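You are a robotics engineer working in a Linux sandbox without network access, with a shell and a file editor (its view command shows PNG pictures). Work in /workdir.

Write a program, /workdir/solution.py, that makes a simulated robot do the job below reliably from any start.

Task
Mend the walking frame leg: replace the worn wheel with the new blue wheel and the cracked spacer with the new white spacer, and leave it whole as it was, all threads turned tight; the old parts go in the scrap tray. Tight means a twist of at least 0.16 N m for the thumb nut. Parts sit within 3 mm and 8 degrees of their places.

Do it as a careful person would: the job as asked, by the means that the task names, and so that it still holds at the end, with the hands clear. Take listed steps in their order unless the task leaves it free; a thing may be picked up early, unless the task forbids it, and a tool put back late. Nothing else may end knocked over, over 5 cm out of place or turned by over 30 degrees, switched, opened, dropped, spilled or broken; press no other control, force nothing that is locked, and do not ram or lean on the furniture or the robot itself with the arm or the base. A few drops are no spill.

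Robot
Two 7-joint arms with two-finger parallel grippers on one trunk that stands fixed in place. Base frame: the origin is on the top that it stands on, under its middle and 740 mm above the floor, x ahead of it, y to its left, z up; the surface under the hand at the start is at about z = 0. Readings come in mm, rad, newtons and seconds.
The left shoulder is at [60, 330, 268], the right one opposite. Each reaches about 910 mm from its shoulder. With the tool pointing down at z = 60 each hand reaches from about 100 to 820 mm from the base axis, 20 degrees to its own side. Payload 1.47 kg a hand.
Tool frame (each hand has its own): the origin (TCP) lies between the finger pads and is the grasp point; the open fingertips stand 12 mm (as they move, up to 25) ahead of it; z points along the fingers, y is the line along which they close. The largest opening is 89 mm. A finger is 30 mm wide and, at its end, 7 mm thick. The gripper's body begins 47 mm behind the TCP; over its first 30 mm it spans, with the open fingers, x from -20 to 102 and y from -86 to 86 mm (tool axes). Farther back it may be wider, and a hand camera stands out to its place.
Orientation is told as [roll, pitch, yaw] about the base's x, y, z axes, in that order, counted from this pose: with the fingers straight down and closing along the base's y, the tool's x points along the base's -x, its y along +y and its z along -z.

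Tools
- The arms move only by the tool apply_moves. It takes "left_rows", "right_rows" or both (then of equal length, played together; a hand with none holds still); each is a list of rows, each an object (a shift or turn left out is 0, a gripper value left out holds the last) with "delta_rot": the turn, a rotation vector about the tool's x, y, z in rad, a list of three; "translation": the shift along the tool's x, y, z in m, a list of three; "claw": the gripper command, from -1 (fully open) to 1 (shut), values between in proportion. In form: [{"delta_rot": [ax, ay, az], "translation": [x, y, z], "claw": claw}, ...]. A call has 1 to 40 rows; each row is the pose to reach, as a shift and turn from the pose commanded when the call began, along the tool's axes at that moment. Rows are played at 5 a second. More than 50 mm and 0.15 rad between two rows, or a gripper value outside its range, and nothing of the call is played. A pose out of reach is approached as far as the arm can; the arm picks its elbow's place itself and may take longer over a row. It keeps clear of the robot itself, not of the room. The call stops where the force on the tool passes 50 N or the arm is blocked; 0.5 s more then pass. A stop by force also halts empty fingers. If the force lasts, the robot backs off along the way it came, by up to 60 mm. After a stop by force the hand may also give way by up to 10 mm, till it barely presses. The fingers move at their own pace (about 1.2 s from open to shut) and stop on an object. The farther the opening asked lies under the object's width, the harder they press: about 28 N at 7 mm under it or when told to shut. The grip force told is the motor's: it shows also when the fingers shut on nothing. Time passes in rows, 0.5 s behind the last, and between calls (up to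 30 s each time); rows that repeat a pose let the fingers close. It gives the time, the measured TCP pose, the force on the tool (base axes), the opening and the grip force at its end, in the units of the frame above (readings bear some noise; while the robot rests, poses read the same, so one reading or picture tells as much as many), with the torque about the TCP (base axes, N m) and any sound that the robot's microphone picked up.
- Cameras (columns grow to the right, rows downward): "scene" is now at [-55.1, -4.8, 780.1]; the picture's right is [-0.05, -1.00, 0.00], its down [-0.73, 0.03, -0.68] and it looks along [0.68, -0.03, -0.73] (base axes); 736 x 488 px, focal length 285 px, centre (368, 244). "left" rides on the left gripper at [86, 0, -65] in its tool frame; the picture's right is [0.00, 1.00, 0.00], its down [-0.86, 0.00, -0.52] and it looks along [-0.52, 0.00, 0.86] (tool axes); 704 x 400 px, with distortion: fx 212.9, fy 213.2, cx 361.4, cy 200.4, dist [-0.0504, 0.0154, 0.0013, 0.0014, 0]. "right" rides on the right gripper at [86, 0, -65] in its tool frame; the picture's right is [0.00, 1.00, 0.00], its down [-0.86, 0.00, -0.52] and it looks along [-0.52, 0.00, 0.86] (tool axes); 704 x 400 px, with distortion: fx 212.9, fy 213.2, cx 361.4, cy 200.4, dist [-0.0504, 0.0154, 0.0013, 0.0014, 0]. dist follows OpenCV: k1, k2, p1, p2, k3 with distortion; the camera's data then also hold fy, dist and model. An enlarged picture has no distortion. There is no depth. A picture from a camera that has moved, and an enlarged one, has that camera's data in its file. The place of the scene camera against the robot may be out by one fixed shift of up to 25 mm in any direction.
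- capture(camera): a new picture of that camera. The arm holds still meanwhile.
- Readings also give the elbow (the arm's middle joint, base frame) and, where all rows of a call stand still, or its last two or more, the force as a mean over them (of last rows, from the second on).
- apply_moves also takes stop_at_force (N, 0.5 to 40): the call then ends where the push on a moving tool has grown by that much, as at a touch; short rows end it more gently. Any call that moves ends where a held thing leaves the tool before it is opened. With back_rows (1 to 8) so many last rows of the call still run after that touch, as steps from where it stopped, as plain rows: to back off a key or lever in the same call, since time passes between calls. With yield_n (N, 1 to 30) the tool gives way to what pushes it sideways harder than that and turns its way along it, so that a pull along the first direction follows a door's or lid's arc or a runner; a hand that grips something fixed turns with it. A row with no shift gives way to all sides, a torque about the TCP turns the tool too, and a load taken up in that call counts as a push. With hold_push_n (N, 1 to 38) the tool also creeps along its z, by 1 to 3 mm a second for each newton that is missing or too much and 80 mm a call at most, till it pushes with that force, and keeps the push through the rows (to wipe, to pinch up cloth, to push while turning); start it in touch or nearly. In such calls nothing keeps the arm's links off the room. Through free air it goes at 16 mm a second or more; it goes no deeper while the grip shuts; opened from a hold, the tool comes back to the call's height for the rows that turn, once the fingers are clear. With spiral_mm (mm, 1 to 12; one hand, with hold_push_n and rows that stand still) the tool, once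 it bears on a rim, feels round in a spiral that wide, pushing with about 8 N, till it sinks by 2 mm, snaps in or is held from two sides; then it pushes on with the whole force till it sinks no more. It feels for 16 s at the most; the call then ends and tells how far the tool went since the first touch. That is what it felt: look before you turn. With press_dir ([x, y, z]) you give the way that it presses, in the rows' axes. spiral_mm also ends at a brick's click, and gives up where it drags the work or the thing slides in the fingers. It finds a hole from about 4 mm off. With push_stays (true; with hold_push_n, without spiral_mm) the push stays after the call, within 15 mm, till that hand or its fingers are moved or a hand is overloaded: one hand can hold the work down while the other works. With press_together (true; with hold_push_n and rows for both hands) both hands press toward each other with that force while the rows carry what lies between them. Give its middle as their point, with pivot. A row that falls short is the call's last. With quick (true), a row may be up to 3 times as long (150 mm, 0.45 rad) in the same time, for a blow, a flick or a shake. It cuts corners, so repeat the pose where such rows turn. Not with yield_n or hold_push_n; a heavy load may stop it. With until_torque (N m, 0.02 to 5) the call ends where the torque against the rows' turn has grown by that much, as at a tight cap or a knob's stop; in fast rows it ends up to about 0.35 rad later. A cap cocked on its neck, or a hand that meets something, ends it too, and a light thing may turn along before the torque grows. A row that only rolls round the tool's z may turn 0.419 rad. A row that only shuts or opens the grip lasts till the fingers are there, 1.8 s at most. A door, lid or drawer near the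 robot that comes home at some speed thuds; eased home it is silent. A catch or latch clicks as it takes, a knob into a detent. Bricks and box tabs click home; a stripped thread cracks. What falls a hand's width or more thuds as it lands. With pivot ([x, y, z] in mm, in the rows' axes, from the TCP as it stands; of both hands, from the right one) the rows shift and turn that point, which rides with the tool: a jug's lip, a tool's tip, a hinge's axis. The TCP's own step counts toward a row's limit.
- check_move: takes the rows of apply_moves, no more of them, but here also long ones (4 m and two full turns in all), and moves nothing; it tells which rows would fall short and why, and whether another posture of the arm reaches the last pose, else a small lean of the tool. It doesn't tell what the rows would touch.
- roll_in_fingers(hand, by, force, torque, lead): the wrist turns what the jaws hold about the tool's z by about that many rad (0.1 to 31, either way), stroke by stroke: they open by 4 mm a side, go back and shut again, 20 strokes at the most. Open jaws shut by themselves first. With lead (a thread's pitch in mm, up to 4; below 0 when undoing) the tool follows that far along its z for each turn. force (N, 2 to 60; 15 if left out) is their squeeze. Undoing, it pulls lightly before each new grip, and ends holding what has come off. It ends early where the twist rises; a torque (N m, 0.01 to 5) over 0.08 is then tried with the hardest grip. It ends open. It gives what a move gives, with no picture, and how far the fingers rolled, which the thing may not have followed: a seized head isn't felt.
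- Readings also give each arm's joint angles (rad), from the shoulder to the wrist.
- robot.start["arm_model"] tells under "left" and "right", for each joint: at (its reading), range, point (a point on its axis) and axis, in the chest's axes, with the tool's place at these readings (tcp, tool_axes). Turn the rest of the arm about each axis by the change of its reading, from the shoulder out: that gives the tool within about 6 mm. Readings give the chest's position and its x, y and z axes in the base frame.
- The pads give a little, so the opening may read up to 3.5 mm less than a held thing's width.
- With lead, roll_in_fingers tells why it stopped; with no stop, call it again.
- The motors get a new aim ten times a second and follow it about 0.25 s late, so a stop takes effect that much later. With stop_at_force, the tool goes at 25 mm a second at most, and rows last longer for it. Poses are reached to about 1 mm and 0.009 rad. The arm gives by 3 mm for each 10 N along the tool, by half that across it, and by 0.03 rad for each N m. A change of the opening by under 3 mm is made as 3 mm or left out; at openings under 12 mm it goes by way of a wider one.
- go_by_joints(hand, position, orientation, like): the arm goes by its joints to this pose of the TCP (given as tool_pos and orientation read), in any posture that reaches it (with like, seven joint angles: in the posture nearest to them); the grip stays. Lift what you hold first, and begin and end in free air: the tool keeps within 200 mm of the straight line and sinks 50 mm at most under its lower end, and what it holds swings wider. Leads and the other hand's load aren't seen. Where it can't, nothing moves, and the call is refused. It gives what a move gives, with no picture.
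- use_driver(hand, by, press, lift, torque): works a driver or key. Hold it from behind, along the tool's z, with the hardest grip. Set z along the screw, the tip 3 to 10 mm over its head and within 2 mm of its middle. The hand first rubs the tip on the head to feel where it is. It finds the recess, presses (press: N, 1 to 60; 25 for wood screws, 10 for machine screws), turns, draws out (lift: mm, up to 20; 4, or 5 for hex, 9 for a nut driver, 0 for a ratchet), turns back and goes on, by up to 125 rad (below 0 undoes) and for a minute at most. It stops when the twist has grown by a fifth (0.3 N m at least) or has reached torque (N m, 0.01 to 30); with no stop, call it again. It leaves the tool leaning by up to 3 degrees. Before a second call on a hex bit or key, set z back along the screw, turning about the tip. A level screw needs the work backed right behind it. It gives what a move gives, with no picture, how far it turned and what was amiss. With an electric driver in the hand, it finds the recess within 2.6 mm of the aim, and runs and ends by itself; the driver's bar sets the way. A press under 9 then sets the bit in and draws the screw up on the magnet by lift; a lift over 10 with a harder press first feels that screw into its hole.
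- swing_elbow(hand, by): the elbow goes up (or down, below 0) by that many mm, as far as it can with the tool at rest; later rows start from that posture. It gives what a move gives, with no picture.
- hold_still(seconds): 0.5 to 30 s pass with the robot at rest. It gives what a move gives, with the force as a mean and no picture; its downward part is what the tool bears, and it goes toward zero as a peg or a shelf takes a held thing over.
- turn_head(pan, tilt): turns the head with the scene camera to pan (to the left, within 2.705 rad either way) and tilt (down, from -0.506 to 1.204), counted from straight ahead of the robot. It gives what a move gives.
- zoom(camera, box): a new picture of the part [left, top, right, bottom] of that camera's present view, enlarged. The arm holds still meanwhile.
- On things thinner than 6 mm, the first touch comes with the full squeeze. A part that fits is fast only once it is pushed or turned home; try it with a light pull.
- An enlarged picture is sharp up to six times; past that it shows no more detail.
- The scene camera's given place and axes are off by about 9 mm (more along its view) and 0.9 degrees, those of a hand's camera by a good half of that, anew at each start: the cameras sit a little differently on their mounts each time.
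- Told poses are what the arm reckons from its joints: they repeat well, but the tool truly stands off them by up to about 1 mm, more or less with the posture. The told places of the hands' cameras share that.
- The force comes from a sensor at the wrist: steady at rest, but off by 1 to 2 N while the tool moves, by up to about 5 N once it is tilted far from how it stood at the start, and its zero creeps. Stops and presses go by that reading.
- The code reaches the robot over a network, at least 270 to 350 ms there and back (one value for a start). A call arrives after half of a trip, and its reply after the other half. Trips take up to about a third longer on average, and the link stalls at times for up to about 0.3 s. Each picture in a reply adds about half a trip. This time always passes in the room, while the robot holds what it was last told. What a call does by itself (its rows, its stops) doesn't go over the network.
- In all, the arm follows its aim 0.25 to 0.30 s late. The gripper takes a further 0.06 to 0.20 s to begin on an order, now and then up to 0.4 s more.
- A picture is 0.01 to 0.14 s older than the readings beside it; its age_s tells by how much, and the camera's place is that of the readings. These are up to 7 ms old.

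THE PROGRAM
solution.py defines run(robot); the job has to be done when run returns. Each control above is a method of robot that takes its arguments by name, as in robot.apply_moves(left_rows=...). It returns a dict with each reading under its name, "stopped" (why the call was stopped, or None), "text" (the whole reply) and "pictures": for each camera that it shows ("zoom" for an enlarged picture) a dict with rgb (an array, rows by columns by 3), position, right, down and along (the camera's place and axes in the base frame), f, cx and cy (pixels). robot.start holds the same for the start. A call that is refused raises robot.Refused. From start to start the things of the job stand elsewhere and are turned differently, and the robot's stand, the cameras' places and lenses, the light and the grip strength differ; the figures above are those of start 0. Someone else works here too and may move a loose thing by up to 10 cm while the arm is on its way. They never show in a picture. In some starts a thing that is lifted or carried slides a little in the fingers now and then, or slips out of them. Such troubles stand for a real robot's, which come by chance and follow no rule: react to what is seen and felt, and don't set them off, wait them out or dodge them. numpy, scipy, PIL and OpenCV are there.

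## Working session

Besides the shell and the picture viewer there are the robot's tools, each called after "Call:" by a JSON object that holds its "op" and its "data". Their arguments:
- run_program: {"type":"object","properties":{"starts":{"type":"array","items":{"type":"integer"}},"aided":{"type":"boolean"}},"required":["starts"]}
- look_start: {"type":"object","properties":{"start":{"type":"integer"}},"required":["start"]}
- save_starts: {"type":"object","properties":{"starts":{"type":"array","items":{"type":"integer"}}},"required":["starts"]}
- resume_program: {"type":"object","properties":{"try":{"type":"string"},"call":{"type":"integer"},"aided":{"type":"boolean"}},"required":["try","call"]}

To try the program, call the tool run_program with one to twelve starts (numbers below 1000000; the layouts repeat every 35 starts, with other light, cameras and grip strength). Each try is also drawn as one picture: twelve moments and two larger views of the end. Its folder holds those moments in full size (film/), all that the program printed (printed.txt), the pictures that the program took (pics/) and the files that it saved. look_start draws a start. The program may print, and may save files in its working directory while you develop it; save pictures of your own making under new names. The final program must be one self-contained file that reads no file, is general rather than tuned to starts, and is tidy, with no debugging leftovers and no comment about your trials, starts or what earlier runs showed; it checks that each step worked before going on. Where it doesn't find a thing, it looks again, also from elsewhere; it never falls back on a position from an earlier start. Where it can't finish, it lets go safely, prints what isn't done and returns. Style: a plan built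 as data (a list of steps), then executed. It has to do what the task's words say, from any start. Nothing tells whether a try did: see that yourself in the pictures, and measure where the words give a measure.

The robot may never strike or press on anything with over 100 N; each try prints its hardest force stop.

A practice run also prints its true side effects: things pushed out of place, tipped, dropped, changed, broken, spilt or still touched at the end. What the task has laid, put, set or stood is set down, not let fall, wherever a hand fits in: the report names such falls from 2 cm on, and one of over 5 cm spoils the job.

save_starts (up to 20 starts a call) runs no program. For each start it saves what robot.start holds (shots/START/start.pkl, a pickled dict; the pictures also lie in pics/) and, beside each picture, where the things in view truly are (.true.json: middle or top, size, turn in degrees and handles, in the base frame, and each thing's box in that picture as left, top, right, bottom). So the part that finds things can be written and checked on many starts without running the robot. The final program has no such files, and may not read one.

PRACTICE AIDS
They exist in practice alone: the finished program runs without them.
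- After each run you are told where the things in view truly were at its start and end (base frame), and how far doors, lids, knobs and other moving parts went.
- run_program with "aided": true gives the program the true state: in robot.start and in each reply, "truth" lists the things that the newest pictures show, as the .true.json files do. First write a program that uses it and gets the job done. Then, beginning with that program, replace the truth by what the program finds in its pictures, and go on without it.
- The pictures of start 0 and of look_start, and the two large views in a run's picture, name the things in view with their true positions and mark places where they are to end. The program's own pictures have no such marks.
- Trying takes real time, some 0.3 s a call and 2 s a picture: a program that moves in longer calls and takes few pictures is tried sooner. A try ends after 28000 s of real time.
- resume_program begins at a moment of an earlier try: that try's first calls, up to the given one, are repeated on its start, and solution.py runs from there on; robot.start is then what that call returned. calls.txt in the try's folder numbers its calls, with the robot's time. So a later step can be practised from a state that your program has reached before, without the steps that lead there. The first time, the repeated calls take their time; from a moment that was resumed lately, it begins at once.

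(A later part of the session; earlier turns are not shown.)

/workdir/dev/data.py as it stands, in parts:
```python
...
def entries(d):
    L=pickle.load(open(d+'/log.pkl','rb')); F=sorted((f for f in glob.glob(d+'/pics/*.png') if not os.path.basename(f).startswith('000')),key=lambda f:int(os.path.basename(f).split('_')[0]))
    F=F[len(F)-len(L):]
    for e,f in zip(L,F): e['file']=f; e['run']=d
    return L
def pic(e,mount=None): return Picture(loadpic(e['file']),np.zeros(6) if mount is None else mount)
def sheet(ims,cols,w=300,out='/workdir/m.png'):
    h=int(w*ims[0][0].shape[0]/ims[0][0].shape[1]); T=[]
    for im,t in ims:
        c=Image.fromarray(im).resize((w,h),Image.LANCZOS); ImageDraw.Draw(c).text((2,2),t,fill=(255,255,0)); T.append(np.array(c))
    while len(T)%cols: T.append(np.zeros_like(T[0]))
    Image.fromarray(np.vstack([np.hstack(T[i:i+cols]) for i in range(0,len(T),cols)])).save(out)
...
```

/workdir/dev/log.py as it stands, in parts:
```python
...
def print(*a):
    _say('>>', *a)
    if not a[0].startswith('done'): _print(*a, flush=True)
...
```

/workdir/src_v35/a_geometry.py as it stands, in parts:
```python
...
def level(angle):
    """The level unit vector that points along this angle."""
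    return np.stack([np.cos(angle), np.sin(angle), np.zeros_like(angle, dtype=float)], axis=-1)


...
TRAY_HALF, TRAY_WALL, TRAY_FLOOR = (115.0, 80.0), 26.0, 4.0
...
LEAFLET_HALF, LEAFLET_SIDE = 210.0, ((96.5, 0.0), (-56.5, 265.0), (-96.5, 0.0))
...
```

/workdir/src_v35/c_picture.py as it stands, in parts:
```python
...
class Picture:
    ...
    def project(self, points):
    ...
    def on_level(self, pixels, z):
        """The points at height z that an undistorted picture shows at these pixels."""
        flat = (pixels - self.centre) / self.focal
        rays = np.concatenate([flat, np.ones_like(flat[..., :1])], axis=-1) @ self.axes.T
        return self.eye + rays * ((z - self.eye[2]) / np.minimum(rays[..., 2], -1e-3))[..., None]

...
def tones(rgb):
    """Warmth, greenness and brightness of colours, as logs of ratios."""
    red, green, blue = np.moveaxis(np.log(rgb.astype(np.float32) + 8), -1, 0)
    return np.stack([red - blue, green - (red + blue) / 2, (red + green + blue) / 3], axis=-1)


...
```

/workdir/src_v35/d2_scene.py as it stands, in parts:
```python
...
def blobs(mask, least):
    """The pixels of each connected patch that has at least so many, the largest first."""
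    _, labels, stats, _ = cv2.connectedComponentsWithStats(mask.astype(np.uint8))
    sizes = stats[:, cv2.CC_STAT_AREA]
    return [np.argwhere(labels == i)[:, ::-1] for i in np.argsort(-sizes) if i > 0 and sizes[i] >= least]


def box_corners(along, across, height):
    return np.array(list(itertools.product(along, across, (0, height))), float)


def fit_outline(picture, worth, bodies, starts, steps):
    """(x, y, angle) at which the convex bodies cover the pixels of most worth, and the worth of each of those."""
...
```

```bash
cd /workdir && sed -n 16,43p runs/035_start9/log.txt | cut -c1-260; sed -n 150,186p runs/035_start9/log.txt | cut -c1-230; cat src/d1_vision.py
```

```text
    #21 t43 l go<_dropping_go [524.6  119.3  329.2    0.89  -0.  ] F [ 0.  -0.4  0.1] Mz -0.01 gap 88.8 q237 [0.11 0.15 1.33] el 4
    #22 t45 l go<_dropping_go [506.6  129.2  340.     1.68   0.  ] F [-0.2 -0.4 -0.1] Mz 0.0 gap 88.8 q237 [0.04 0.13 2.1 ] el 0
        find_part #23 blue wheel [590.  91.   0.] 135 [] ('true', [625.0, 322.0, 19.0], 'tilt', 0)
        find_part #24 blue wheel [590.  91.   0.] 135 [] ('true', [625.0, 322.0, 19.0], 'tilt', 0)
        find_part #25 blue wheel [350.  91.   0.] 135 [] ('true', [625.0, 322.0, 19.0], 'tilt', 0)
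        find_part #26 blue wheel [ 590. -149.    0.] 135 [] ('true', [625.0, 322.0, 19.0], 'tilt', 0)
        find_part #27 blue wheel [830.  91.   0.] 135 [] ('true', [625.0, 322.0, 19.0], 'tilt', 0)
        find_part #28 blue wheel [ 350. -149.    0.] 135 [] ('true', [625.0, 322.0, 19.0], 'tilt', 0)
        find_part #29 blue wheel [ 830. -149.    0.] 135 [] ('true', [625.0, 322.0, 19.0], 'tilt', 0)
        find_part #30 blue wheel [830. 331.   0.] 135 [] ('true', [625.0, 322.0, 19.0], 'tilt', 0)
        find_part #31 blue wheel [ 590. -389.    0.] 135 [] ('true', [625.0, 322.0, 19.0], 'tilt', 0)
        find_part #32 blue wheel [ 350. -389.    0.] 135 [] ('true', [625.0, 322.0, 19.0], 'tilt', 0)
        find_part #33 blue wheel [ 830. -389.    0.] 135 [] ('true', [625.0, 322.0, 19.0], 'tilt', 0)
    #34 t56 l go<_dropping_go [507.3  129.2  339.5   -0.95  -0.  ] F [ 0.  -0.1  0.2] Mz 0.01 gap 88.8 q237 [ 0.04  0.17 -0.53] el 1
    #35 t60 l go<_dropping_go [505.9  127.5  340.    -2.52   0.  ] F [-0.4 -0.2  0. ] Mz 0.0 gap 88.8 q237 [ 0.04  0.2  -2.09] el 2
        find_part #36 blue wheel [590.  91.   0.] 135 [] ('true', [625.0, 322.0, 19.0], 'tilt', 0)
        find_part #37 blue wheel [590.  91.   0.] 135 [] ('true', [625.0, 322.0, 19.0], 'tilt', 0)
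        find_part #38 blue wheel [350.  91.   0.] 135 [] ('true', [625.0, 322.0, 19.0], 'tilt', 0)
        find_part #39 blue wheel [ 590. -149.    0.] 135 [] ('true', [625.0, 322.0, 19.0], 'tilt', 0)
        find_part #40 blue wheel [590. 331.   0.] 135 [(0.6, [624.4, 320.6, 19.0], 1), (0.59, [624.6, 320.9, 19.0], 1)] ('true', [625.0, 322.0, 19.0], 'tilt', 0)
    >> done: find the blue wheel
    #41 t70 l go<_dropping_go [505.9 128.  340.4   0.1   0. ] F [-0.8  0.1 -0.1] Mz 0.0 gap 88.8 q237 [0.04 0.16 0.53] el 2
    #42 t73 l go<_dropping_go [507.4  128.2  339.9    1.68   0.  ] F [-0.3  0.   0.2] Mz 0.0 gap 88.8 q237 [0.04 0.13 2.1 ] el 1
        find_part #43 white spacer [590.  91.   0.] 135 [(0.18, [662.6, -13.5, 12.0], 0), (0.17, [650.2, -36.1, 12.0], 0)] ('true', [801.0, 188.0, 8.0], 'tilt', 0)
        find_part #44 white spacer [590.  91.   0.] 135 [(0.17, [652.2, -35.5, 12.0], 0), (0.16, [649.9, -37.3, 12.0], 0)] ('true', [801.0, 188.0, 8.0], 'tilt', 0)
        find_part #45 white spacer [350.  91.   0.] 135 [(0.09, [228.3, 117.0, 12.0], 0), (0.09, [230.8, 88.3, 8.0], 1)] ('true', [801.0, 188.0, 8.0], 'tilt', 0)
        find_part #46 white spacer [ 590. -149.    0.] 135 [(0.61, [684.8, -191.3, 12.0], 0), (0.61, [684.7, -190.7, 12.0], 0)] ('true', [801.0, 188.0, 8.0], 'tilt', 0)
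    >> done: find the white spacer
        choose_rescue white spacer [ 684.76 -191.31   12.  ] [0.93 0.36 0.  ] left [ 677.74 -173.4    27.49   -1.2    -0.52] -> [372.41 158.41  27.49  -1.96  -0.52] bench cost 531
    #139 t527 l go<_dropping_go [ 677.8  -173.4    76.9    -1.2    -0.52] F [-1.1  0.5 -0.2] Mz 0.05 gap 28.8 q237 [ 1.18  0.58 -0.53] el 56
        find_part #140 white spacer [ 685. -191.    0.] 20 [(0.12, [663.9, -171.8, 12.0], 0), (0.09, [673.0, -177.7, 12.0], 0)] ('true', [801.0, 188.0, 8.0], 'tilt', 0)
        find_part #141 white spacer [ 685. -191.    0.] 80 [(0.36, [679.1, -158.5, 12.0], 0), (0.32, [618.9, -182.8, 12.0], 0)] ('true', [801.0, 188.0, 8.0], 'tilt', 0)
        find_part #142 white spacer [ 679. -157.    0.] 20 [(0.34, [679.3, -158.1, 12.0], 0), (0.32, [683.8, -156.8, 12.0], 0)] ('true', [801.0, 188.0, 8.0], 'tilt', 0)
    >>   the white spacer is not as it was
        choose_rescue white spacer [ 678.54 -156.95   14.97] [-0.35  0.89  0.29] left [ 677.23 -153.58   39.4    -1.2    -0.52] -> [433.72  97.46  26.1   -1.91   0.52] bench cost 325
    #143 t533 l go<_dropping_go [ 677.2  -153.2    86.1    -1.2    -0.52] F [-1.1  0.9 -0.7] Mz 0.05 gap 36.8 q237 [ 1.1   0.59 -0.53] el 67
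        find_part #144 white spacer [ 679. -157.    0.] 20 [(0.34, [696.2, -152.4, 12.0], 0), (0.29, [678.7, -160.0, 12.0], 0)] ('true', [801.0, 188.0, 8.0], 'tilt', 0)
        find_part #145 white spacer [ 679. -157.    0.] 80 [(0.43, [694.9, -155.2, 12.0], 0), (0.38, [629.6, -96.3, 12.0], 0)] ('true', [801.0, 188.0, 8.0], 'tilt', 0)
        find_part #146 white spacer [ 695. -157.    0.] 20 [(0.31, [693.1, -154.8, 12.0], 0), (0.29, [678.5, -159.9, 12.0], 0)] ('true', [801.0, 188.0, 8.0], 'tilt', 0)
        find_part #147 white spacer [ 695. -157.    0.] 80 [(0.36, [696.8, -155.0, 12.0], 0), (0.36, [678.0, -162.3, 12.0], 0)] ('true', [801.0, 188.0, 8.0], 'tilt', 0)
    #148 t541 l go<_dropping_go [ 695.5  -156.7    94.7    -0.65   -0.4 ] F [-0.7  0.7  0. ] Mz -0.01 gap 88.4 q237 [1.15 0.27 0.12] el 18
        find_part #149 white spacer [ 695. -157.    0.] 20 [(0.28, [690.8, -155.3, 12.0], 0), (0.28, [707.7, -152.5, 12.0], 0)] ('true', [801.0, 188.0, 8.0], 'tilt', 0)
        find_part #150 white spacer [ 695. -157.    0.] 80 [(0.31, [691.2, -155.5, 12.0], 0), (0.28, [625.1, -96.6, 8.0], 1)] ('true', [801.0, 188.0, 8.0], 'tilt', 0)
    #151 t548 l go<_dropping_go [611.8  -93.1   95.     0.65  -0.01] F [-0.9  0.2  0.2] Mz 0.01 gap 88.4 q237 [0.96 0.05 1.32] el 4
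        find_part #152 white spacer [ 695. -157.    0.] 20 [(0.3, [697.5, -176.7, 12.0], 0), (0.28, [714.7, -169.6, 12.0], 0)] ('true', [801.0, 188.0, 8.0], 'tilt', 0)
        find_part #153 white spacer [ 695. -157.    0.] 80 [(0.43, [697.6, -176.3, 12.0], 0), (0.4, [681.3, -183.2, 12.0], 0)] ('true', [801.0, 188.0, 8.0], 'tilt', 0)
    #154 t556 l go<_dropping_go [611.3  -92.7   93.5   -1.96  -0.  ] F [-0.6  0.2  0.2] Mz 0.01 gap 88.4 q237 [ 1.02  0.5  -1.13] el 43
        find_part #155 white spacer [ 695. -157.    0.] 20 [(0.28, [675.2, -173.5, 12.0], 0), (0.25, [710.7, -159.2, 12.0], 0)] ('true', [801.0, 188.0, 8.0], 'tilt', 0)
        find_part #156 white spacer [ 695. -157.    0.] 80 [(0.36, [675.8, -173.3, 12.0], 0), (0.33, [664.6, -178.5, 12.0], 0)] ('true', [801.0, 188.0, 8.0], 'tilt', 0)
    >>   the white spacer is not as it was
    #157 t564 l go<_dropping_go [486.2    2.5  283.2    0.67  -0.  ] F [-0.6  0.1 -0.1] Mz 0.01 gap 88.4 q237 [0.21 0.19 1.35] el 8
    #158 t566 l go<_dropping_go [449.5   32.2  340.2    1.44   0.  ] F [-0.6  0.1  0.1] Mz 0.0 gap 88.4 q237 [0.04 0.15 2.09] el 1
        find_on_axle #159 white spacer 0.03 [590.3   91.09  74.62] ('true', [801.0, 188.0, 8.0], 'tilt', 0)
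        find_part #160 white spacer [ 695. -157.    0.] 135 [(0.59, [594.0, -228.3, 12.0], 0), (0.52, [690.8, -181.0, 12.0], 0)] ('true', [801.0, 188.0, 8.0], 'tilt', 0)
    #161 t573 l go<_dropping_go [ 570.6  -202.5    86.3    -0.81   -0.4 ] F [-0.7  1.2 -0.4] Mz -0.02 gap 88.4 q237 [0.89 0.44 0.31] el 59
        find_part #162 white spacer [ 594. -228.    0.] 20 [(0.13, [585.5, -210.2, 12.0], 0), (0.13, [588.4, -209.0, 12.0], 0)] ('true', [801.0, 188.0, 8.0], 'tilt', 0)
        find_part #163 white spacer [ 594. -228.    0.] 80 [(0.36, [581.4, -199.7, 12.0], 0), (0.31, [549.4, -212.4, 12.0], 0)] ('true', [801.0, 188.0, 8.0], 'tilt', 0)
    #164 t581 l go<_dropping_go [ 545.8  -177.     86.8     0.49    0.  ] F [-0.7  0.2  0.4] Mz 0.0 gap 88.4 q237 [1.04 0.26 1.39] el 19
        find_part #165 white spacer [ 594. -228.    0.] 20 [(0.25, [598.4, -218.8, 12.0], 0), (0.22, [601.5, -213.7, 12.0], 0)] ('true', [801.0, 188.0, 8.0], 'tilt', 0)
        find_part #166 white spacer [ 594. -228.    0.] 80 [(0.32, [630.1, -199.6, 12.0], 0), (0.3, [548.0, -234.5, 12.0], 0)] ('true', [801.0, 188.0, 8.0], 'tilt', 0)
    #167 t589 l go<_dropping_go [ 545.3  -178.1    88.     -2.11   -0.  ] F [-0.3  0.6  0. ] Mz 0.0 gap 88.4 q237 [ 1.11  0.64 -1.09] el 49
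        find_part #168 white spacer [ 594. -228.    0.] 20 [(0.27, [574.2, -206.5, 12.0], 0), (0.24, [581.7, -207.2, 12.0], 0)] ('true', [801.0, 188.0, 8.0], 'tilt', 0)
        find_part #169 white spacer [ 576. -205.    0.] 20 [(0.27, [570.3, -208.7, 12.0], 0), (0.24, [577.2, -205.1, 12.0], 0)] ('true', [801.0, 188.0, 8.0], 'tilt', 0)
        find_part #170 white spacer [ 576. -205.    0.] 80 [(0.45, [502.6, -236.2, 12.0], 0), (0.32, [525.5, -227.2, 12.0], 0)] ('true', [801.0, 188.0, 8.0], 'tilt', 0)
        find_part #171 white spacer [ 503. -236.    0.] 20 [(0.44, [503.0, -236.0, 12.0], 0), (0.25, [523.1, -230.5, 12.0], 0)] ('true', [801.0, 188.0, 8.0], 'tilt', 0)


# ---------------------------------------------------------------- finding round parts by their edges

# Limits of warmth, greenness and brightness (see tones).
COLOURS = {
    "red": ((0.5, 2.5), (-1.0, -0.2), (0, 9)),
    "yellow": ((0.5, 2.0), (0.1, 0.6), (0, 9)),
    "blue": ((-2.0, -0.25), (-0.25, 0.1), (0, 9)),
    "black": ((-0.25, 0.5), (-0.15, 0.18), (0, 4.6)),
    "grey": ((-0.2, 0.55), (-0.15, 0.2), (0, 9)),
    "steel": ((-0.25, 0.55), (-0.15, 0.2), (3.6, 9)),
    "white": ((-0.2, 0.55), (-0.15, 0.2), (4.1, 9)),
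}
CLEAR_FIT, FAIR_FIT, FAINT_FIT = 0.48, 0.37, 0.27       # edge scores
COMPASS = level(np.arange(8) * np.pi / 4)[:, :2].T
SIDE_WEIGHTS = np.array([3, 3, 3, 2, 2, 1, 1, 1]) / 16      # the worst sides of an outline count most


def coloured(kind, tone):
    low, high = np.transpose(COLOURS[kind.colour])
    return ((tone > low) & (tone < high)).all(axis=-1)


def edge_image(picture, blur):
    """The structure tensor of the log colours: how much they step, and which way."""
    shade = cv2.GaussianBlur(np.log(picture.rgb.astype(np.float32) + 20), (0, 0), blur)
    down, across = np.gradient(shade * 2.5 * blur, axis=(0, 1))
    return np.stack([dot(across, across), dot(across, down), dot(down, down)], axis=-1).astype(np.float32)


def frames_toward(eye, bases, axes):
    """For each pose of a part: its frame with x toward the eye, and the eye's distance and height in it."""
    height = dot(eye - bases, axes)[:, None]
    aside = eye - bases - height * axes
    toward = unit(aside + 1e-6)
    return np.stack([toward, np.cross(axes, toward), axes], axis=1), dot(aside, toward)[:, None], height


def edges_of(kind, out, height):
    """Points on the part's edges, their directions and whether the eye sees them, in the frame above."""
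    corners = np.array([(kind.bore[0], 0), *kind.outline, (kind.bore[1], kind.height)], float)
    faces = unit(np.diff(corners, axis=0))
    points, ways, seen = [], [], []

    def add(r, z, angle, way, visible):
        angle = np.broadcast_to(angle, visible.shape)
        points.append(level(angle) * r + UP * z)
        ways.append(level(angle + np.pi / 2) if way is None else level(angle) * way[0] + UP * way[1])
        seen.append(visible)

    def facing(face, r, z, angle):
        return face[1] * (out * np.cos(angle) - r) - face[0] * (height - z) > 0

    for i, (r, z) in enumerate(corners):
        angle = np.linspace(0, 2 * np.pi, 16 if r > 7 else 8, endpoint=False) + 0.2
        if r > 0:
            beside = faces[max(i - 1, 0):i + 1]
            meet = np.any if beside[0, 0] * beside[-1, 1] >= beside[0, 1] * beside[-1, 0] else np.all
            add(r, z, angle, None, meet([facing(face, r, z, angle) for face in beside], axis=0))
    for corner, step, face in zip(corners, np.diff(corners, axis=0), faces):
        count = int(round(step[1] / 5))
        for r, z in (corner + step * (i + 0.5) / count for i in range(count)):
            cosine = (r + face[0] / face[1] * (height - z)) / np.maximum(out, 1e-6)
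            add(r, z, np.arccos(np.clip(cosine, -1, 1)) * [-1, 1], face, np.tile(abs(cosine) < 1, 2))
    return [np.concatenate(rows, axis=1) for rows in (points, ways, seen)]


def edge_scores(picture, edges, kind, bases, axes, unhidden=None):
    """From 0 to 1 for each pose: how well the picture's edges run along the part's, on all its sides."""
    frames, out, height = frames_toward(picture.eye, bases, axes)
    points, ways, seen = edges_of(kind, out, height)
    points, ways = bases[:, None] + points @ frames, ways @ frames
    pixels = picture.project(points)
    u, v = np.moveaxis(picture.project(points + 0.2 * ways) - pixels, -1, 0)
    length = np.hypot(u, v) + 1e-9
    u, v = u / length, v / length
    uu, uv, vv = np.moveaxis(sample(edges, pixels), -1, 0)
    along = np.maximum(uu * u * u + 2 * uv * u * v + vv * v * v, 0)
    across, along = np.sqrt(np.maximum(uu + vv - along, 0)), np.sqrt(along)
    if unhidden:
        seen = seen & unhidden(points)
    x, y = np.moveaxis(pixels - picture.project(bases + axes * kind.height / 2)[:, None], -1, 0)
    outward = np.stack([v, -u], axis=-1) * np.sign(x * v - y * u)[..., None]
    sides = np.maximum(outward @ COMPASS - 0.7, 0) * (seen * length)[..., None]
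    scores = np.einsum("nk,nks->ns", (across - along) / (across + along + 0.08), sides) / (sides.sum(axis=1) + 1e-6)
    return np.sort(scores, axis=1) @ SIDE_WEIGHTS


def climb(picture, kind, pose_of, starts, steps, unhidden=None):
    """(score, values) of the best fit near the starts; pose_of turns rows of values into bases and axes."""
    values, steps = np.array(starts, float), np.array(steps, float)
    around = np.array(list(itertools.product(*[(0, -1, 1) if step else (0,) for step in steps])))
    scale = picture.scale_at(pose_of(values)[0][0])
    while True:
        edges = edge_image(picture, max(0.45 * steps[0] * scale, 0.3 * scale, 0.8))
        for _ in range(3):
            tried = values[:, None] + around * steps
            scores = edge_scores(picture, edges, kind, *pose_of(tried.reshape(-1, len(steps))), unhidden)
            scores = scores.reshape(len(values), -1)
            values = tried[np.arange(len(values)), scores.argmax(axis=1)]
        if steps[0] < 0.12:
            return scores.max(axis=1), values
        steps /= 2


def looks_like(picture, kind, base, axis):
    """Whether the body there (of a wheel, the hub) has the part's colour."""
    ring = level(np.arange(12) * np.pi / 6) @ square_to(axis) * 0.8 * kind.width / 2
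    ends = [base + ring + axis * z for z in (kind.grip_from, kind.height - 1)]
    inside = filled(picture, [picture.project(np.vstack(ends))])
    return inside.any() and coloured(kind, np.median(tones(picture.rgb[inside]), axis=0))


def resting_at(kind, z, upness):
    """The pose_of of a part on a level at height z; its values are its middle's x and y, and its bearing."""
    def pose_of(values):
        axes = level(values[:, 2]) * np.sqrt(1 - upness ** 2) + UP * upness
        return np.insert(values[:, :2], 2, z + kind.under_middle(upness), axis=1) - axes * kind.height / 2, axes
    return pose_of


def likely_places(picture, edges, kind, point, reach, step):
    """The places within reach of the point at which the picture has edges and the part's colour."""
    span = np.arange(-reach, reach + 1, step)
    places = point + np.stack(np.meshgrid(span, span, 0), axis=-1)[:, :, 0]
    pixels = picture.project(places + UP * (kind.grip_from + kind.height) / 2)
    window = (int(kind.width * picture.scale_at(point)) + 1,) * 2
    colour = cv2.blur(coloured(kind, tones(picture.rgb)).astype(np.float32), window)
    busy = cv2.blur((edges[..., 0] + edges[..., 2] > 0.1 ** 2).astype(np.float32), window)
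    return places[(sample(colour, pixels) > 0.3) & (sample(busy, pixels) > 0.08)]


def candidates(picture, kind, point, reach, rests, free=None):
    """(score, base, axis) of the fits of a part that rests within reach of the point, at its height, best first."""
    scale = picture.scale_at(point)
    step = max(1.7 / scale, 1.5, kind.radius / 20)
    edges = edge_image(picture, 0.5 * step * scale)
    places, fits = likely_places(picture, edges, kind, point, reach, step), []
    if free and len(places):
        places = places[free(places)]
    for upness in rests if len(places) else ():
        pose_of, leans = resting_at(kind, point[2], upness), abs(upness) < 1
        either_way = upness == 0 and kind.bore[1]
        bearings = np.arange(0, np.pi if either_way else 2 * np.pi, np.pi / 6) if leans else np.zeros(1)
        scores = np.array([edge_scores(picture, edges, kind, *pose_of(np.insert(places[:, :2], 2, bearing, axis=1)))
                           for bearing in bearings])
        bearings, scores, starts = bearings[scores.argmax(axis=0)], scores.max(axis=0), []
        while len(starts) < 3 + reach / 20 and scores.max() > 0:
            best = scores.argmax()
            starts.append([*places[best, :2], bearings[best]])
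            scores[np.linalg.norm(places - places[best], axis=1) < 3 * step] = 0
        if starts:
            scores, values = climb(picture, kind, pose_of, starts, [step / 2, step / 2, 0.2 * leans])
            fits += [fit for fit in zip(scores, *pose_of(values)) if looks_like(picture, kind, *fit[1:])]
    fits = [fit for fit in fits if not free or free(at_height(fit[1] + fit[2] * kind.height / 2, point[2])[None])]
    return sorted(fits, key=lambda fit: -fit[0])


def find_part(picture, world, part, point, reach):
    """The fits of the part near the point, however it rests, at places where it could be seen; best first."""
    def fits(z, rests):
        return candidates(picture, part.kind, at_height(point, z), reach, rests,
                          lambda places: ~world.hides(part, places, picture.eye))
    spokes = world.perch_under(part, point)
    if spokes is None or part.kind.is_wheel:
        return fits(point[2], part.kind.rests)
    on_top, wedged = fits(spokes + 2, part.kind.rests), fits(spokes - 9, (0.87, 0.55))
    return sorted(on_top + wedged, key=lambda fit: -fit[0])


def slid(picture, kind, base, axis, ways, starts, steps, unhidden=None):
    """(score, base) of the best fit of a part that can only shift along these ways."""
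    def pose_of(values):
        return base + values @ ways, np.tile(axis, (len(values), 1))
    scores, values = climb(picture, kind, pose_of, starts, steps, unhidden)
    base = base + values[scores.argmax()] @ ways
    return scores.max() * looks_like(picture, kind, base, axis), base


def sized_up(picture, kind, base, axis):
    """A fit in which the part's distance is free too; its size in the picture tells that."""
    ways = square_to(base + axis * kind.height / 2 - picture.eye)
    return slid(picture, kind, base, axis, ways, [(0, 0, farther) for farther in (0, -12, 12)], [1, 1, 5])


def leaned(picture, kind, base, axis):
    """(score, base, axis) of a fit in which the part's distance and lean are free too."""
    middle = base + axis * kind.height / 2
    ways, aside = square_to(middle - picture.eye), square_to(axis)[:2]

    def pose_of(values):
        axes = unit(axis + values[:, 3:] @ aside)
        return middle + values[:, :3] @ ways - axes * kind.height / 2, axes
    starts = [(0, 0, farther, 0, 0) for farther in (0, -14, 14)]
    scores, values = climb(picture, kind, pose_of, starts, [1.5, 1.5, 6, 0.1, 0.1])
    base, axis = (rows[scores.argmax()] for rows in pose_of(values))
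    return scores.max() * looks_like(picture, kind, base, axis), base, axis


def closer_fit(picture, world, part, score, base, axis):
    """(score, base, axis) of a fit again, freed from its level if the part seems to rest on something else."""
    kind, fits = part.kind, [(score, base, axis)]
    leaning = min(abs(axis[2] - upness) for upness in (1, 0, -0.7, -1)) > 0.01
    if (sized := sized_up(picture, kind, base, axis))[1][2] > base[2] + 7 or part.place == "perch":
        fits.append((*sized, axis))
    if leaning or fits[-1][0] < CLEAR_FIT:
        if (freed := leaned(picture, kind, *fits[-1][1:]))[0] > fits[-1][0] + 0.08 or leaning:
            fits.append(freed)
    least = max(sized[0], fits[-1][0]) - 0.15
    return next((fit for fit in fits[::-1] if fit[0] > least and world.bears(replace(part, base=fit[1], axis=fit[2]))),
                (0, base, axis))


def find_on_axle(picture, kind, axle):
    """(score, base) of the part's best fit at any height from its seat to the axle's tip."""
    ways = np.array([UP, unit(np.cross(axle - picture.eye, UP))])
    return slid(picture, kind, axle, UP, ways, [(z, 0) for z in np.arange(kind.seat, AXLE_TOP + 1, 3)], [1, 0.7])


def find_held(picture, arm):
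    """(score, offset) of the held part, which may have sunk a little between the pads."""
    hold, position, axes = arm.hold, arm.position, arm.axes

    def unhidden(points):
        _, y, z = np.moveaxis((points - position) @ axes, -1, 0)
        return (abs(y) < hold.gap / 2 - 1) | (abs(y) > hold.gap / 2 + 15) & (z > TIP_DEPTH)
    ways = np.array([downward(0.4), [0, 1, 0]]) @ axes.T
    score, base = slid(picture, hold.part.kind, arm.held_base, axes @ hold.axis, ways,
                       [(sunk, 0) for sunk in range(-4, 11, 2)], [0.7, 0.4], unhidden)
    return score, (base - position) @ axes * [1, 0, 1]


def solve_mount(sightings, part):
    """(camera's error, part's base, misfit) that best explain these (picture, base seen in it)."""
    middle = part.axis * part.kind.height / 2

    def errors(values):
        rows = [values[:6] / [4, 4, 4, 0.008, 0.008, 0.008]]
        for picture, base in sightings:
            camera = Picture(picture.data, values[:6])
            expected = (at_height(values[6:], part.base[2]) + middle - camera.eye) @ camera.axes
            seen = (base + middle - picture.eye) @ picture.axes
            distance = np.linalg.norm(seen)
            rows += [(unit(expected) * distance - seen) / 0.3, [(np.linalg.norm(expected) / distance - 1) / 0.015]]
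        return np.concatenate(rows)
    start = [0, 0, 0, 0, 0, 0, *sightings[0][1][:2]]
    fit = least_squares(errors, start, loss="soft_l1", x_scale=[1, 1, 1, 0.002, 0.002, 0.002, 1, 1])
    return fit.x[:6], at_height(fit.x[6:], part.base[2]), fit.cost
```

```bash
cd /workdir && cat > /tmp/a1.py <<'E'
import sys; sys.path.insert(0,'dev')
from data import *
L=entries('runs/035_start9'); by={e['n']:e for e in L}
w=pickle.loads(by[46]['world']); print(w['leaflet'])
ims=[]
for n in (L[1]['n'],46,141,160,171):
    e=by[n]; p=pic(e,e['mount'] if 'mount' in e else e['head'])
    im=Image.fromarray(p.rgb); D=ImageDraw.Draw(im)
    mid,ax=w['leaflet']
    C=np.array([(u,v,z) for u,z in LEAFLET_SIDE for v in (-210,210)])@ax.T+mid
    px=p.project(C)
    for a,b in ((0,1),(2,3),(4,5),(0,2),(2,4),(4,0),(1,3),(3,5),(5,1)): D.line([*px[a],*px[b]],fill=(255,0,255),width=2)
    q=p.project(np.array([684.8,-191.3,12.])); D.ellipse([q[0]-12,q[1]-12,q[0]+12,q[1]+12],outline=(255,0,0))
    ims.append((np.array(im.resize((704,400))),str(n)))
sheet(ims,2,704)
print(C)
E
python3 /tmp/a1.py
```

```text
(array([ 727.4 , -428.75,   96.38]), array([[-0.02,  0.92, -0.39],
       [ 0.05,  0.39,  0.92],
       [ 1.  ,  0.  , -0.05]]))
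[[ 532.14 -506.18  192.77]
 [ 918.97 -342.58  192.77]
 [ 431.98 -269.33   26.92]
 [ 818.8  -105.73   26.92]
 [ 535.84 -514.92    0.  ]
 [ 922.67 -351.32    0.  ]]
```

View /workdir/m.png

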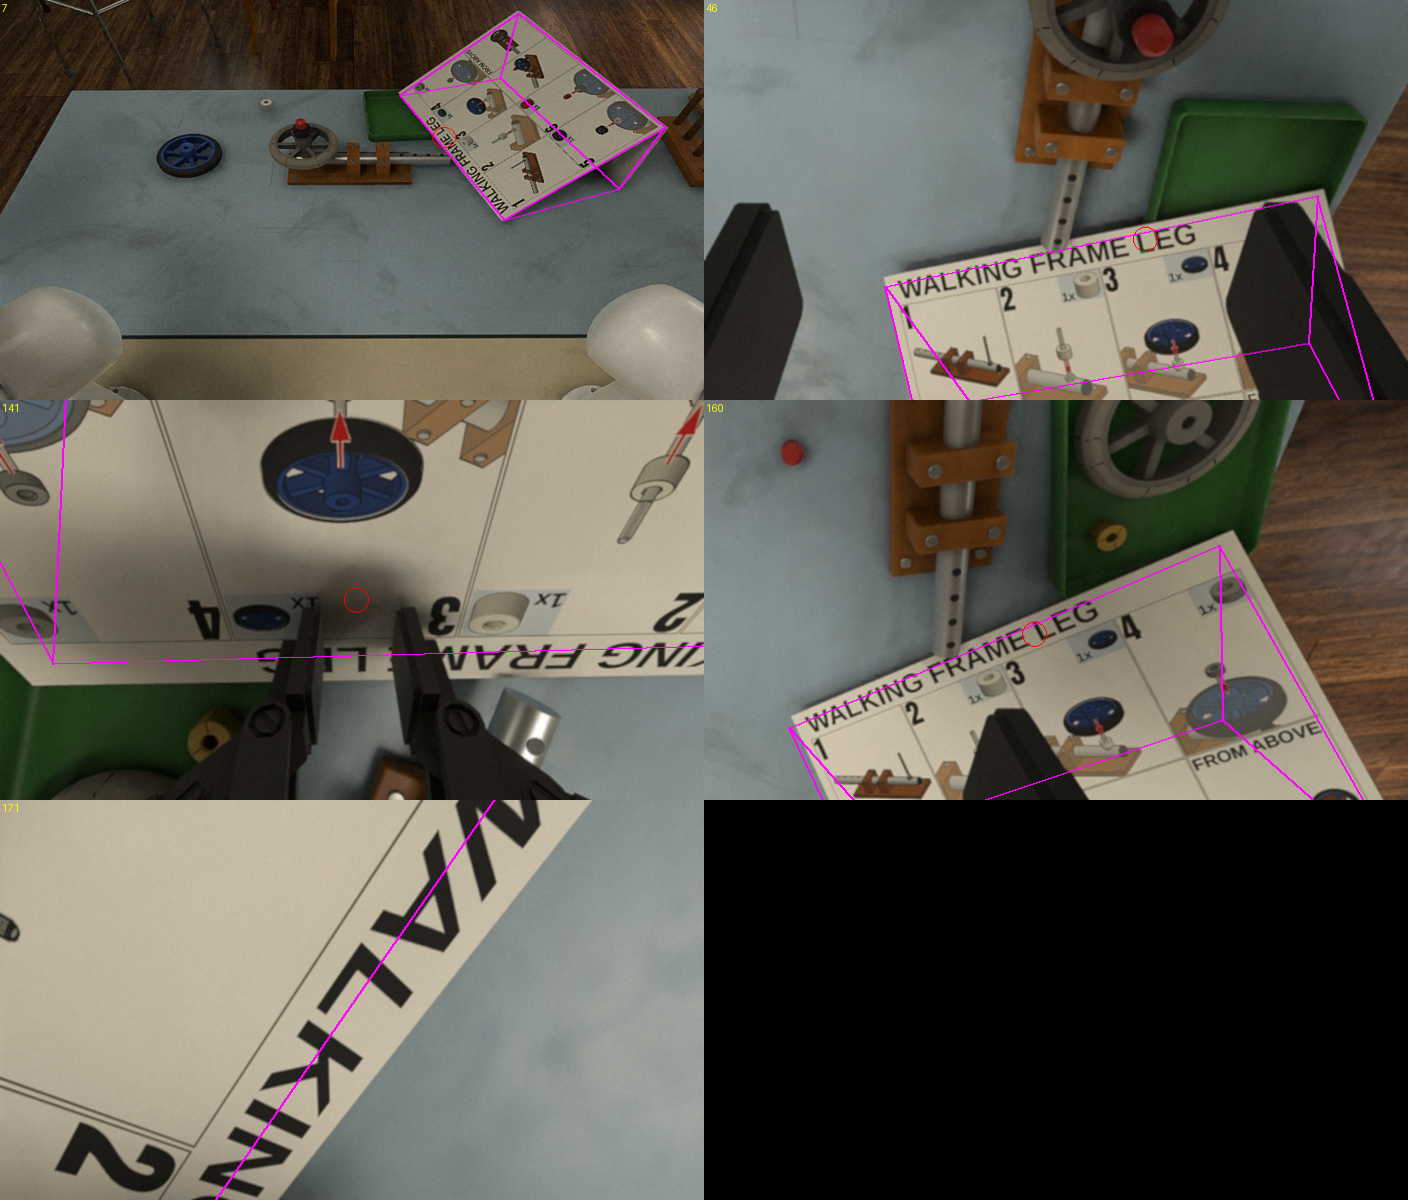

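```bash
cd /workdir && head -20 runs/035_start44/log.txt | cut -c1-220; cat > /tmp/a2.py <<'E'
import sys; sys.path.insert(0,'dev')
from data import *
ims=[]
for run in ('runs/035_start44','runs/035_start9'):
    L=entries(run)
    p=pic(L[1]); 
    warm, green, bright = np.moveaxis(tones(cv2.GaussianBlur(p.rgb, (0, 0), 0.8)), -1, 0)
    g, bare = green > 0.27, (green < 0.15) & np.where(bright > 4.2, warm < 0.1, warm > 0.4)
    print([len(b) for b in blobs(g,50)][:4])
    for patch in blobs(g, 100)[:1]:
        middle = p.on_level(patch.mean(axis=0), TRAY_WALL / 2)
        starts = [(*(middle + off * level(angle))[:2], angle) for angle in np.arange(0, np.pi, 0.2) for off in (-70, -35, 0, 35, 70)]
        body = box_corners(*np.outer(TRAY_HALF, (-1, 1)), TRAY_WALL)
        place, worth = fit_outline(p, 1.0 * g - bare - 0.05, [body], starts, [16, 16, 0.1])
        print(place, worth.mean(), np.percentile(green[patch[:,1],patch[:,0]],[10,50,90]))
    ims.append((p.rgb,run)); m=np.zeros_like(p.rgb); m[g]=(0,255,0); m[bare]=(255,0,0); ims.append((m,''))
sheet(ims,2,700)
E
python3 /tmp/a2.py; grep -n ">>\|choose_" runs/035_start7/log.txt | cut -c1-200 | head -60
```

```text
    #1 t2 l rise<look_round [353.   169.1  420.2   -3.14   0.  ] F [ 0.2  0.2 -0.2] Mz 0.0 gap 88.8 q237 [-0.49 -0.41 -2.43] el 71
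    #2 t5 l unfold<look_round [249.9  560.1  399.9    0.88   0.  ] F [ 0.2 -0.1  0.1] Mz 0.0 gap 88.8 q237 [-0.57 -0.02  0.01] el 3
    #3 t7 r rise<look_round [378.8  -97.2  420.6    3.14  -0.  ] F [-0.2  0.1 -0.1] Mz -0.01 gap 88.8 q237 [-0.24 -0.19 -2.47] el 14
    #4 t11 r unfold<look_round [ 249.9  -560.6   399.4    -0.88    0.  ] F [0.1 0.3 0.2] Mz 0.0 gap 88.8 q237 [-0.56  0.02 -0.01] el 3
        find_tray None {'name': 'scrap tray', 'top': [759.0, -141.0, 4.0], 'size': [224.0, 154.0], 'yaw': 94.0}
    >>   the scrap tray is not in sight
    #8 t15 l rise<look_round [249.8  559.8  419.8    0.88  -0.  ] F [ 0.   0.  -0.2] Mz 0.0 gap 88.8 q237 [-0.55 -0.02  0.01] el 4
    #9 t16 l unfold<look_round [250.   560.   400.1    0.88  -0.  ] F [0.2 0.1 0.4] Mz 0.0 gap 88.8 q237 [-0.57 -0.02  0.02] el 5
    #10 t17 r rise<look_round [ 250.2  -560.3   420.8    -0.88   -0.  ] F [ 0.1  0.3 -0.3] Mz 0.0 gap 88.8 q237 [-0.55  0.01 -0.01] el 2
    #11 t18 r unfold<look_round [ 250.4  -560.4   399.8    -0.88    0.  ] F [0.2 0.1 0. ] Mz 0.01 gap 88.8 q237 [-0.56  0.01 -0.01] el 2
        find_tray None {'name': 'scrap tray', 'top': [759.0, -141.0, 4.0], 'size': [224.0, 154.0], 'yaw': 94.0}
    >>   the scrap tray is not in sight
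    #15 t23 l rise<look_round [250.2  560.   419.6    0.88  -0.  ] F [0.  0.  0.2] Mz 0.0 gap 88.8 q237 [-0.55 -0.02  0.02] el 5
    #16 t24 l unfold<look_round [250.4  560.1  400.2    0.88   0.  ] F [0.4 0.2 0.4] Mz 0.0 gap 88.8 q237 [-0.56 -0.03  0.02] el 5
    #17 t25 r rise<look_round [ 250.2  -560.3   420.     -0.88   -0.  ] F [-0.3 -0.1  0.1] Mz -0.01 gap 88.8 q237 [-0.55  0.01 -0.01] el 2
    #18 t26 r unfold<look_round [ 250.1  -560.1   399.6    -0.88    0.  ] F [-0.2  0.   0. ] Mz 0.0 gap 88.8 q237 [-0.56  0.01 -0.01] el 2
        find_tray None {'name': 'scrap tray', 'top': [759.0, -141.0, 4.0], 'size': [224.0, 154.0], 'yaw': 94.0}
    >>   the scrap tray is not in sight
    #22 t31 l rise<look_round [250.2  559.8  419.5    0.88  -0.  ] F [ 0.1 -0.2  0.1] Mz 0.0 gap 88.8 q237 [-0.55 -0.03  0.02] el 5
    #23 t32 l unfold<look_round [250.3  559.6  399.7    0.88   0.  ] F [ 0.1 -0.1  0.4] Mz 0.0 gap 88.8 q237 [-0.57 -0.03  0.02] el 6
[3184, 149, 103]
[753.14 -68.01   0.01] -0.005638498333091725 [0.49 0.58 0.64]
[3213, 64]
[ 765.99 -142.17    1.64] 0.3796222252860886 [0.51 0.6  0.66]
13:    >> done: look over the bench
21:    >> done: find the blue wheel
32:    >> done: find the white spacer
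33:    >> done: see that the scrap tray is free
34:        choose_transfer end cap right [589.04 -60.17 161.8    0.47   0.  ] -> [564.04  64.83  26.8    1.26   0.  ] bench cost 30
51:    >>   the end cap slipped out of the fingers
59:    >> done: pull off the end cap
60:        choose_transfer thumb nut right [589.04 -60.17 142.3    0.47   0.  ] -> [564.04  64.83  26.8    1.26   0.  ] bench cost 36
75:    >> done: unscrew the thumb nut
76:        choose_transfer steel collar right [589.04 -60.17 132.8    0.47   0.  ] -> [ 714.04 -160.17   26.8     0.85    0.  ] bench cost 48
88:    >> done: lift off the steel collar
91:        choose_transfer worn wheel right [589.04 -60.17 114.3    0.47   0.  ] -> [ 707.16 -381.33   50.3     0.32    0.  ] tray cost 22
103:    >> done: lift off the worn wheel
106:        choose_transfer cracked spacer right [587.11 -53.96  82.91   1.87   0.52] -> [ 711.11 -276.31   34.91    2.07    0.52] tray cost 62
118:    >> done: lift off the cracked spacer
119:    >> done: gather what has strayed
120:        choose_transfer white spacer left [821.51  97.02  30.91   2.5    0.52] -> [590.37 -53.81  82.91   1.36   0.52] axle cost 130
150:    >> done: fit the white spacer
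151:        choose_transfer blue wheel left [628.71 176.72  49.31  -1.66  -0.26] -> [589.08 -59.53 117.31  -1.64  -0.26] axle cost 16
168:    >>   the blue wheel slipped out of the fingers
181:        choose_transfer blue wheel left [642.11 112.07  49.31   1.04  -0.26] -> [588.5  -60.51 117.31   0.56  -0.26] axle cost 17
197:    >> done: fit the blue wheel
198:        choose_transfer steel collar right [ 712.53 -159.02   26.8     0.66    0.  ] -> [589.04 -60.17 132.8    0.67   0.  ] axle cost 47
217:    >> done: refit the steel collar
218:        choose_transfer thumb nut right [562.85  64.53  26.8    1.47   0.  ] -> [589.04 -60.17 142.3    1.47   0.  ] axle cost 5
226:    >>   the thumb nut is not as it was
227:        choose_transfer thumb nut None
228:        choose_rescue thumb nut [491.54 -18.87   8.  ] [0. 0. 1.] None
229:    >>   no hand can bring the thumb nut to the axle
232:        choose_transfer thumb nut None
233:        choose_rescue thumb nut [491.54 -18.87   8.  ] [0. 0. 1.] None
234:    >>   no hand can bring the thumb nut to the axle
236:        choose_transfer thumb nut None
237:        choose_rescue thumb nut [491.54 -18.87   8.  ] [0. 0. 1.] None
238:    >>   no hand can bring the thumb nut to the axle
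381:    >>   the thumb nut is nowhere to be seen
514:    >>   the thumb nut is nowhere to be seen
632:        choose_rescue thumb nut [ 700.46 -411.46   27.92] [-0.88  0.18  0.45] None
633:    >>   no hand can bring the thumb nut to the axle
636:        choose_rescue thumb nut [ 700.46 -411.46   27.92] [-0.88  0.18  0.45] None
637:    >>   no hand can bring the thumb nut to the axle
639:        choose_rescue thumb nut [ 700.46 -411.46   27.92] [-0.88  0.18  0.45] None
640:    >>   no hand can bring the thumb nut to the axle
644:    >> not done: screw the thumb nut on tight; press the end cap on; leave the worn wheel in the scrap tray; leave the cracked spacer in the scrap tray; leave the scrap tray in its place; take the
645:    >> real s 2129
```

View /workdir/m.png

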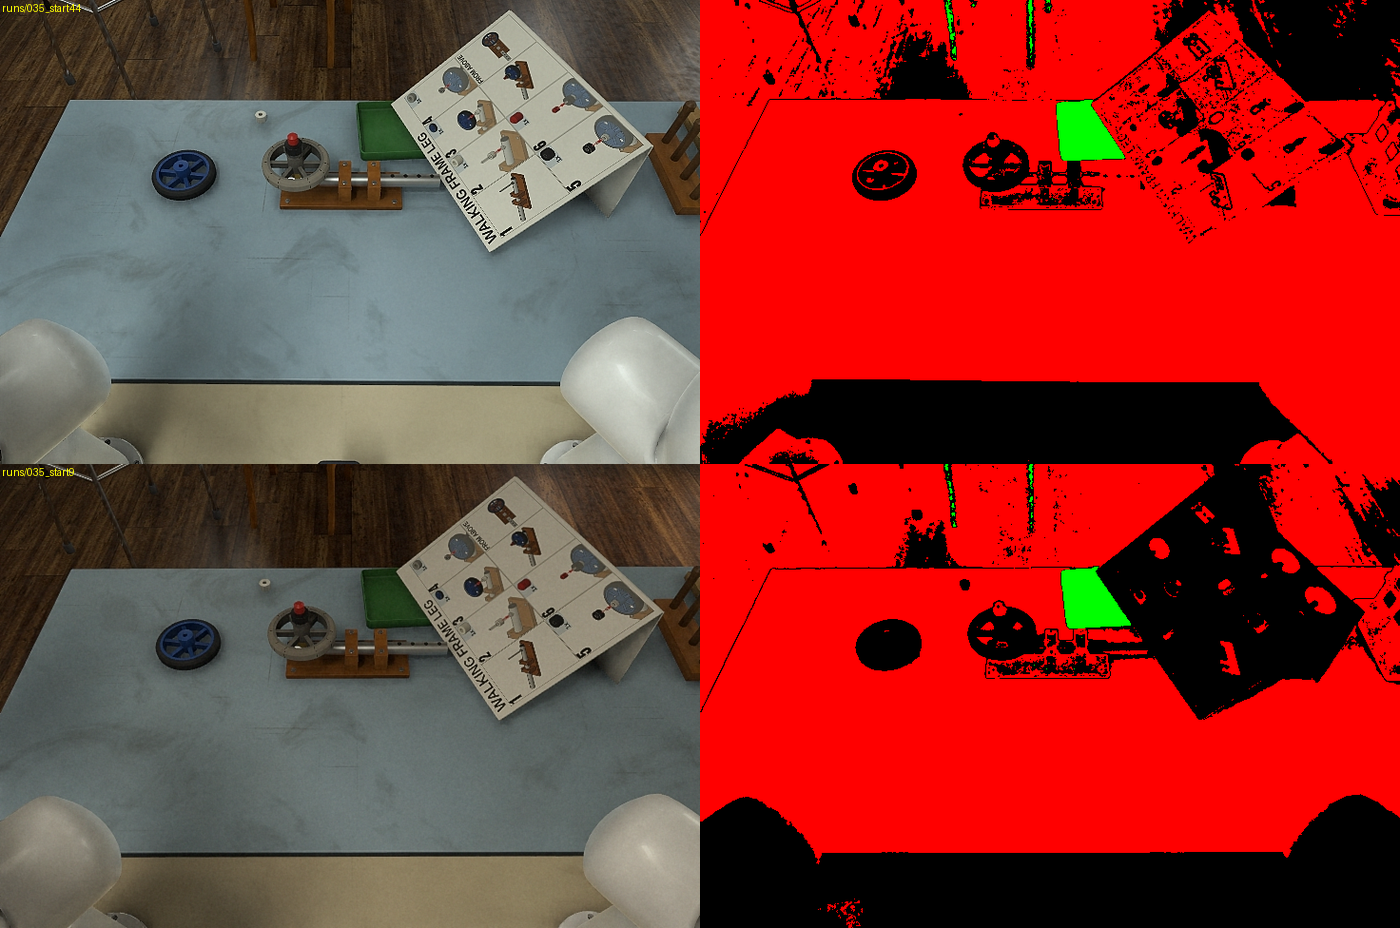

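```bash
cd /workdir && cat dev/cases.py; cat > /tmp/a3.py <<'E'
import sys; sys.path.insert(0,'dev')
from data import *
L=entries('runs/035_start7'); 
S=[e for e in L if e.get('part')=='thumb nut']
print([(e['n'],e['why'][1]) for e in S][:14])
w=pickle.loads(S[-1]['world']); print(w['leaflet'], w['axle'], w['leg_angle'])
mid,ax=w['leaflet']; print('nut in leaflet frame',(np.array([491.5,-18.9,8])-mid)@ax)
ims=[]
C=np.array([(u,v,z) for u,z in LEAFLET_SIDE for v in (-210,210)])@ax.T+mid
for e in [L[1]]+S[3:10:2]+S[14:15]:
    p=pic(e,e['mount'] if 'mount' in e else pickle.loads(pickle.dumps(S[-1]['head'])))
    im=Image.fromarray(p.rgb); D=ImageDraw.Draw(im)
    for a,b in ((0,1),(2,3),(4,5),(0,2),(2,4),(4,0),(1,3),(3,5),(5,1)):
        px=p.project(np.linspace(C[a],C[b],20)); D.line([tuple(q) for q in px],fill=(255,0,255),width=1)
    ims.append((np.array(im.resize((704,400))),str(e['n'])))
sheet(ims,2,704)
E
python3 /tmp/a3.py; sed -n 219,226p runs/035_start7/log.txt | cut -c1-220;  sed -n 239,250p runs/035_start7/log.txt | cut -c1-220
```

```text
exec(open('/workdir/dev/data.py').read())
def world_of(e):
    w=World(); vars(w).update(pickle.loads(e['world']))
    for k,(pl,b,a) in e['parts'].items(): p=w.parts[k]; p.place,p.base,p.axis=pl,b,a
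    return w
def drop_cases():
    out=[]
    for d in sorted(glob.glob('/workdir/runs/026_start*')):
        for e in entries(d):
            if e['why'][1]=='_drop':
                lost=[n for n,(pl,b,a) in e['parts'].items() if pl=='bench']
                name=[n for n in ('white spacer','end cap','thumb nut','steel collar') if e['parts'][n][0]=='bench'][-1]
                t=e['truth'].get(name)
                if t and t['centre'][2]>0: out.append((e,name,t))
    return out
[(70, 'watch'), (112, 'calibrate'), (114, 'calibrate'), (116, 'calibrate'), (118, 'calibrate'), (120, 'calibrate'), (122, 'calibrate'), (203, 'watch'), (204, 'watch'), (206, 'watch'), (207, 'watch'), (208, 'watch'), (214, 'seen_on_axle'), (215, 'sightings')]
(array([392.5 , -54.38,   0.  ]), array([[ 0.99, -0.12,  0.  ],
       [ 0.12,  0.99,  0.  ],
       [ 0.  ,  0.  ,  1.  ]])) [589.04 -60.17   0.  ] -1.6540926535897917
nut in leaflet frame [102.47  23.66   8.  ]
    #202 t670 r go<_dropping_go [562.5   65.    75.2    1.47  -0.  ] F [0.4 0.6 0.2] Mz -0.01 gap 53.5 q237 [ 0.77  0.34 -0.65] el 41
        find_part #203 thumb nut [563.  65.   0.] 20 [] ('true', [493.0, -19.0, 8.0], 'tilt', 0)
        find_part #204 thumb nut [563.  65.   0.] 80 [(0.28, [486.9, -12.2, 15.8], 0), (0.24, [488.3, 106.0, 15.8], 0)] ('true', [493.0, -19.0, 8.0], 'tilt', 0)
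    #205 t674 r go<_dropping_go [563.1   64.6   82.2    1.96   0.  ] F [0.  0.5 0.5] Mz 0.0 gap 88.3 q237 [ 0.78  0.43 -1.1 ] el 52
        find_part #206 thumb nut [563.  65.   0.] 20 [] ('true', [493.0, -19.0, 8.0], 'tilt', 0)
        find_part #207 thumb nut [563.  65.   0.] 80 [(0.44, [491.2, -18.5, 8.0], 1), (0.21, [494.2, -4.4, 15.8], 0)] ('true', [493.0, -19.0, 8.0], 'tilt', 0)
        find_part #208 thumb nut [491. -18.   0.] 20 [(0.4, [491.5, -18.9, 8.0], 1), (0.22, [488.1, -18.4, 8.0], 1)] ('true', [493.0, -19.0, 8.0], 'tilt', 0)
    >>   the thumb nut is not as it was
    #212 t684 r open_to<recover [563.    64.5  109.8    1.96   0.  ] F [0.2 0.6 0.1] Mz -0.01 gap 88.3 q237 [ 0.74  0.44 -1.11] el 50
    #213 t687 r go<_dropping_go [457.   -43.7  340.5    2.73   0.  ] F [0.2 0.7 0.4] Mz -0.01 gap 88.3 q237 [ 0.05  0.64 -2.08] el 6
        find_on_axle #214 thumb nut 0.11 [588.93 -60.63 117.25] ('true', [493.0, -19.0, 8.0], 'tilt', 0)
        find_part #215 thumb nut [492. -19.   0.] 135 [(0.53, [490.4, -20.9, 8.0], 1), (0.53, [490.4, -20.9, 8.0], 1)] ('true', [493.0, -19.0, 8.0], 'tilt', 0)
        find_part #216 thumb nut [ 707. -382.   23.] 62.5 [(0.29, [726.7, -361.9, 28.8], 1), (0.28, [723.9, -359.8, 31.6], 1)] ('true', [493.0, -19.0, 8.0], 'tilt', 0)
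        find_part #217 thumb nut [589. -60.  86.] 62.5 [(0.3, [563.3, -40.6, 91.8], 1), (0.27, [587.8, -30.2, 94.6], 1)] ('true', [493.0, -19.0, 8.0], 'tilt', 0)
        find_part #218 thumb nut [ 582. -140.   13.] 117.0 [(0.48, [486.9, -20.1, 21.0], 1), (0.37, [486.3, -25.0, 28.8], 0)] ('true', [493.0, -19.0, 8.0], 'tilt', 0)
        find_part #219 thumb nut [589. -60.   0.] 135 [(0.51, [490.5, -20.5, 8.0], 1), (0.5, [490.2, -20.4, 8.0], 1)] ('true', [493.0, -19.0, 8.0], 'tilt', 0)
        find_part #220 thumb nut [349. -60.   0.] 135 [(0.4, [489.3, -25.7, 15.8], 0), (0.31, [488.3, -15.8, 15.8], 0)] ('true', [493.0, -19.0, 8.0], 'tilt', 0)
        find_part #221 thumb nut [589. 180.   0.] 135 [(0.14, [482.3, 71.2, 15.8], 0), (0.14, [468.5, 65.9, 15.8], 0)] ('true', [493.0, -19.0, 8.0], 'tilt', 0)
        find_part #222 thumb nut [ 589. -300.    0.] 135 [(0.2, [555.4, -256.9, 15.8], 0), (0.19, [649.3, -407.4, 15.8], 0)] ('true', [493.0, -19.0, 8.0], 'tilt', 0)
        find_part #223 thumb nut [ 349. -300.    0.] 135 [(0.06, [259.6, -348.2, 15.8], 0), (0.05, [257.7, -327.3, 15.8], 0)] ('true', [493.0, -19.0, 8.0], 'tilt', 0)
```

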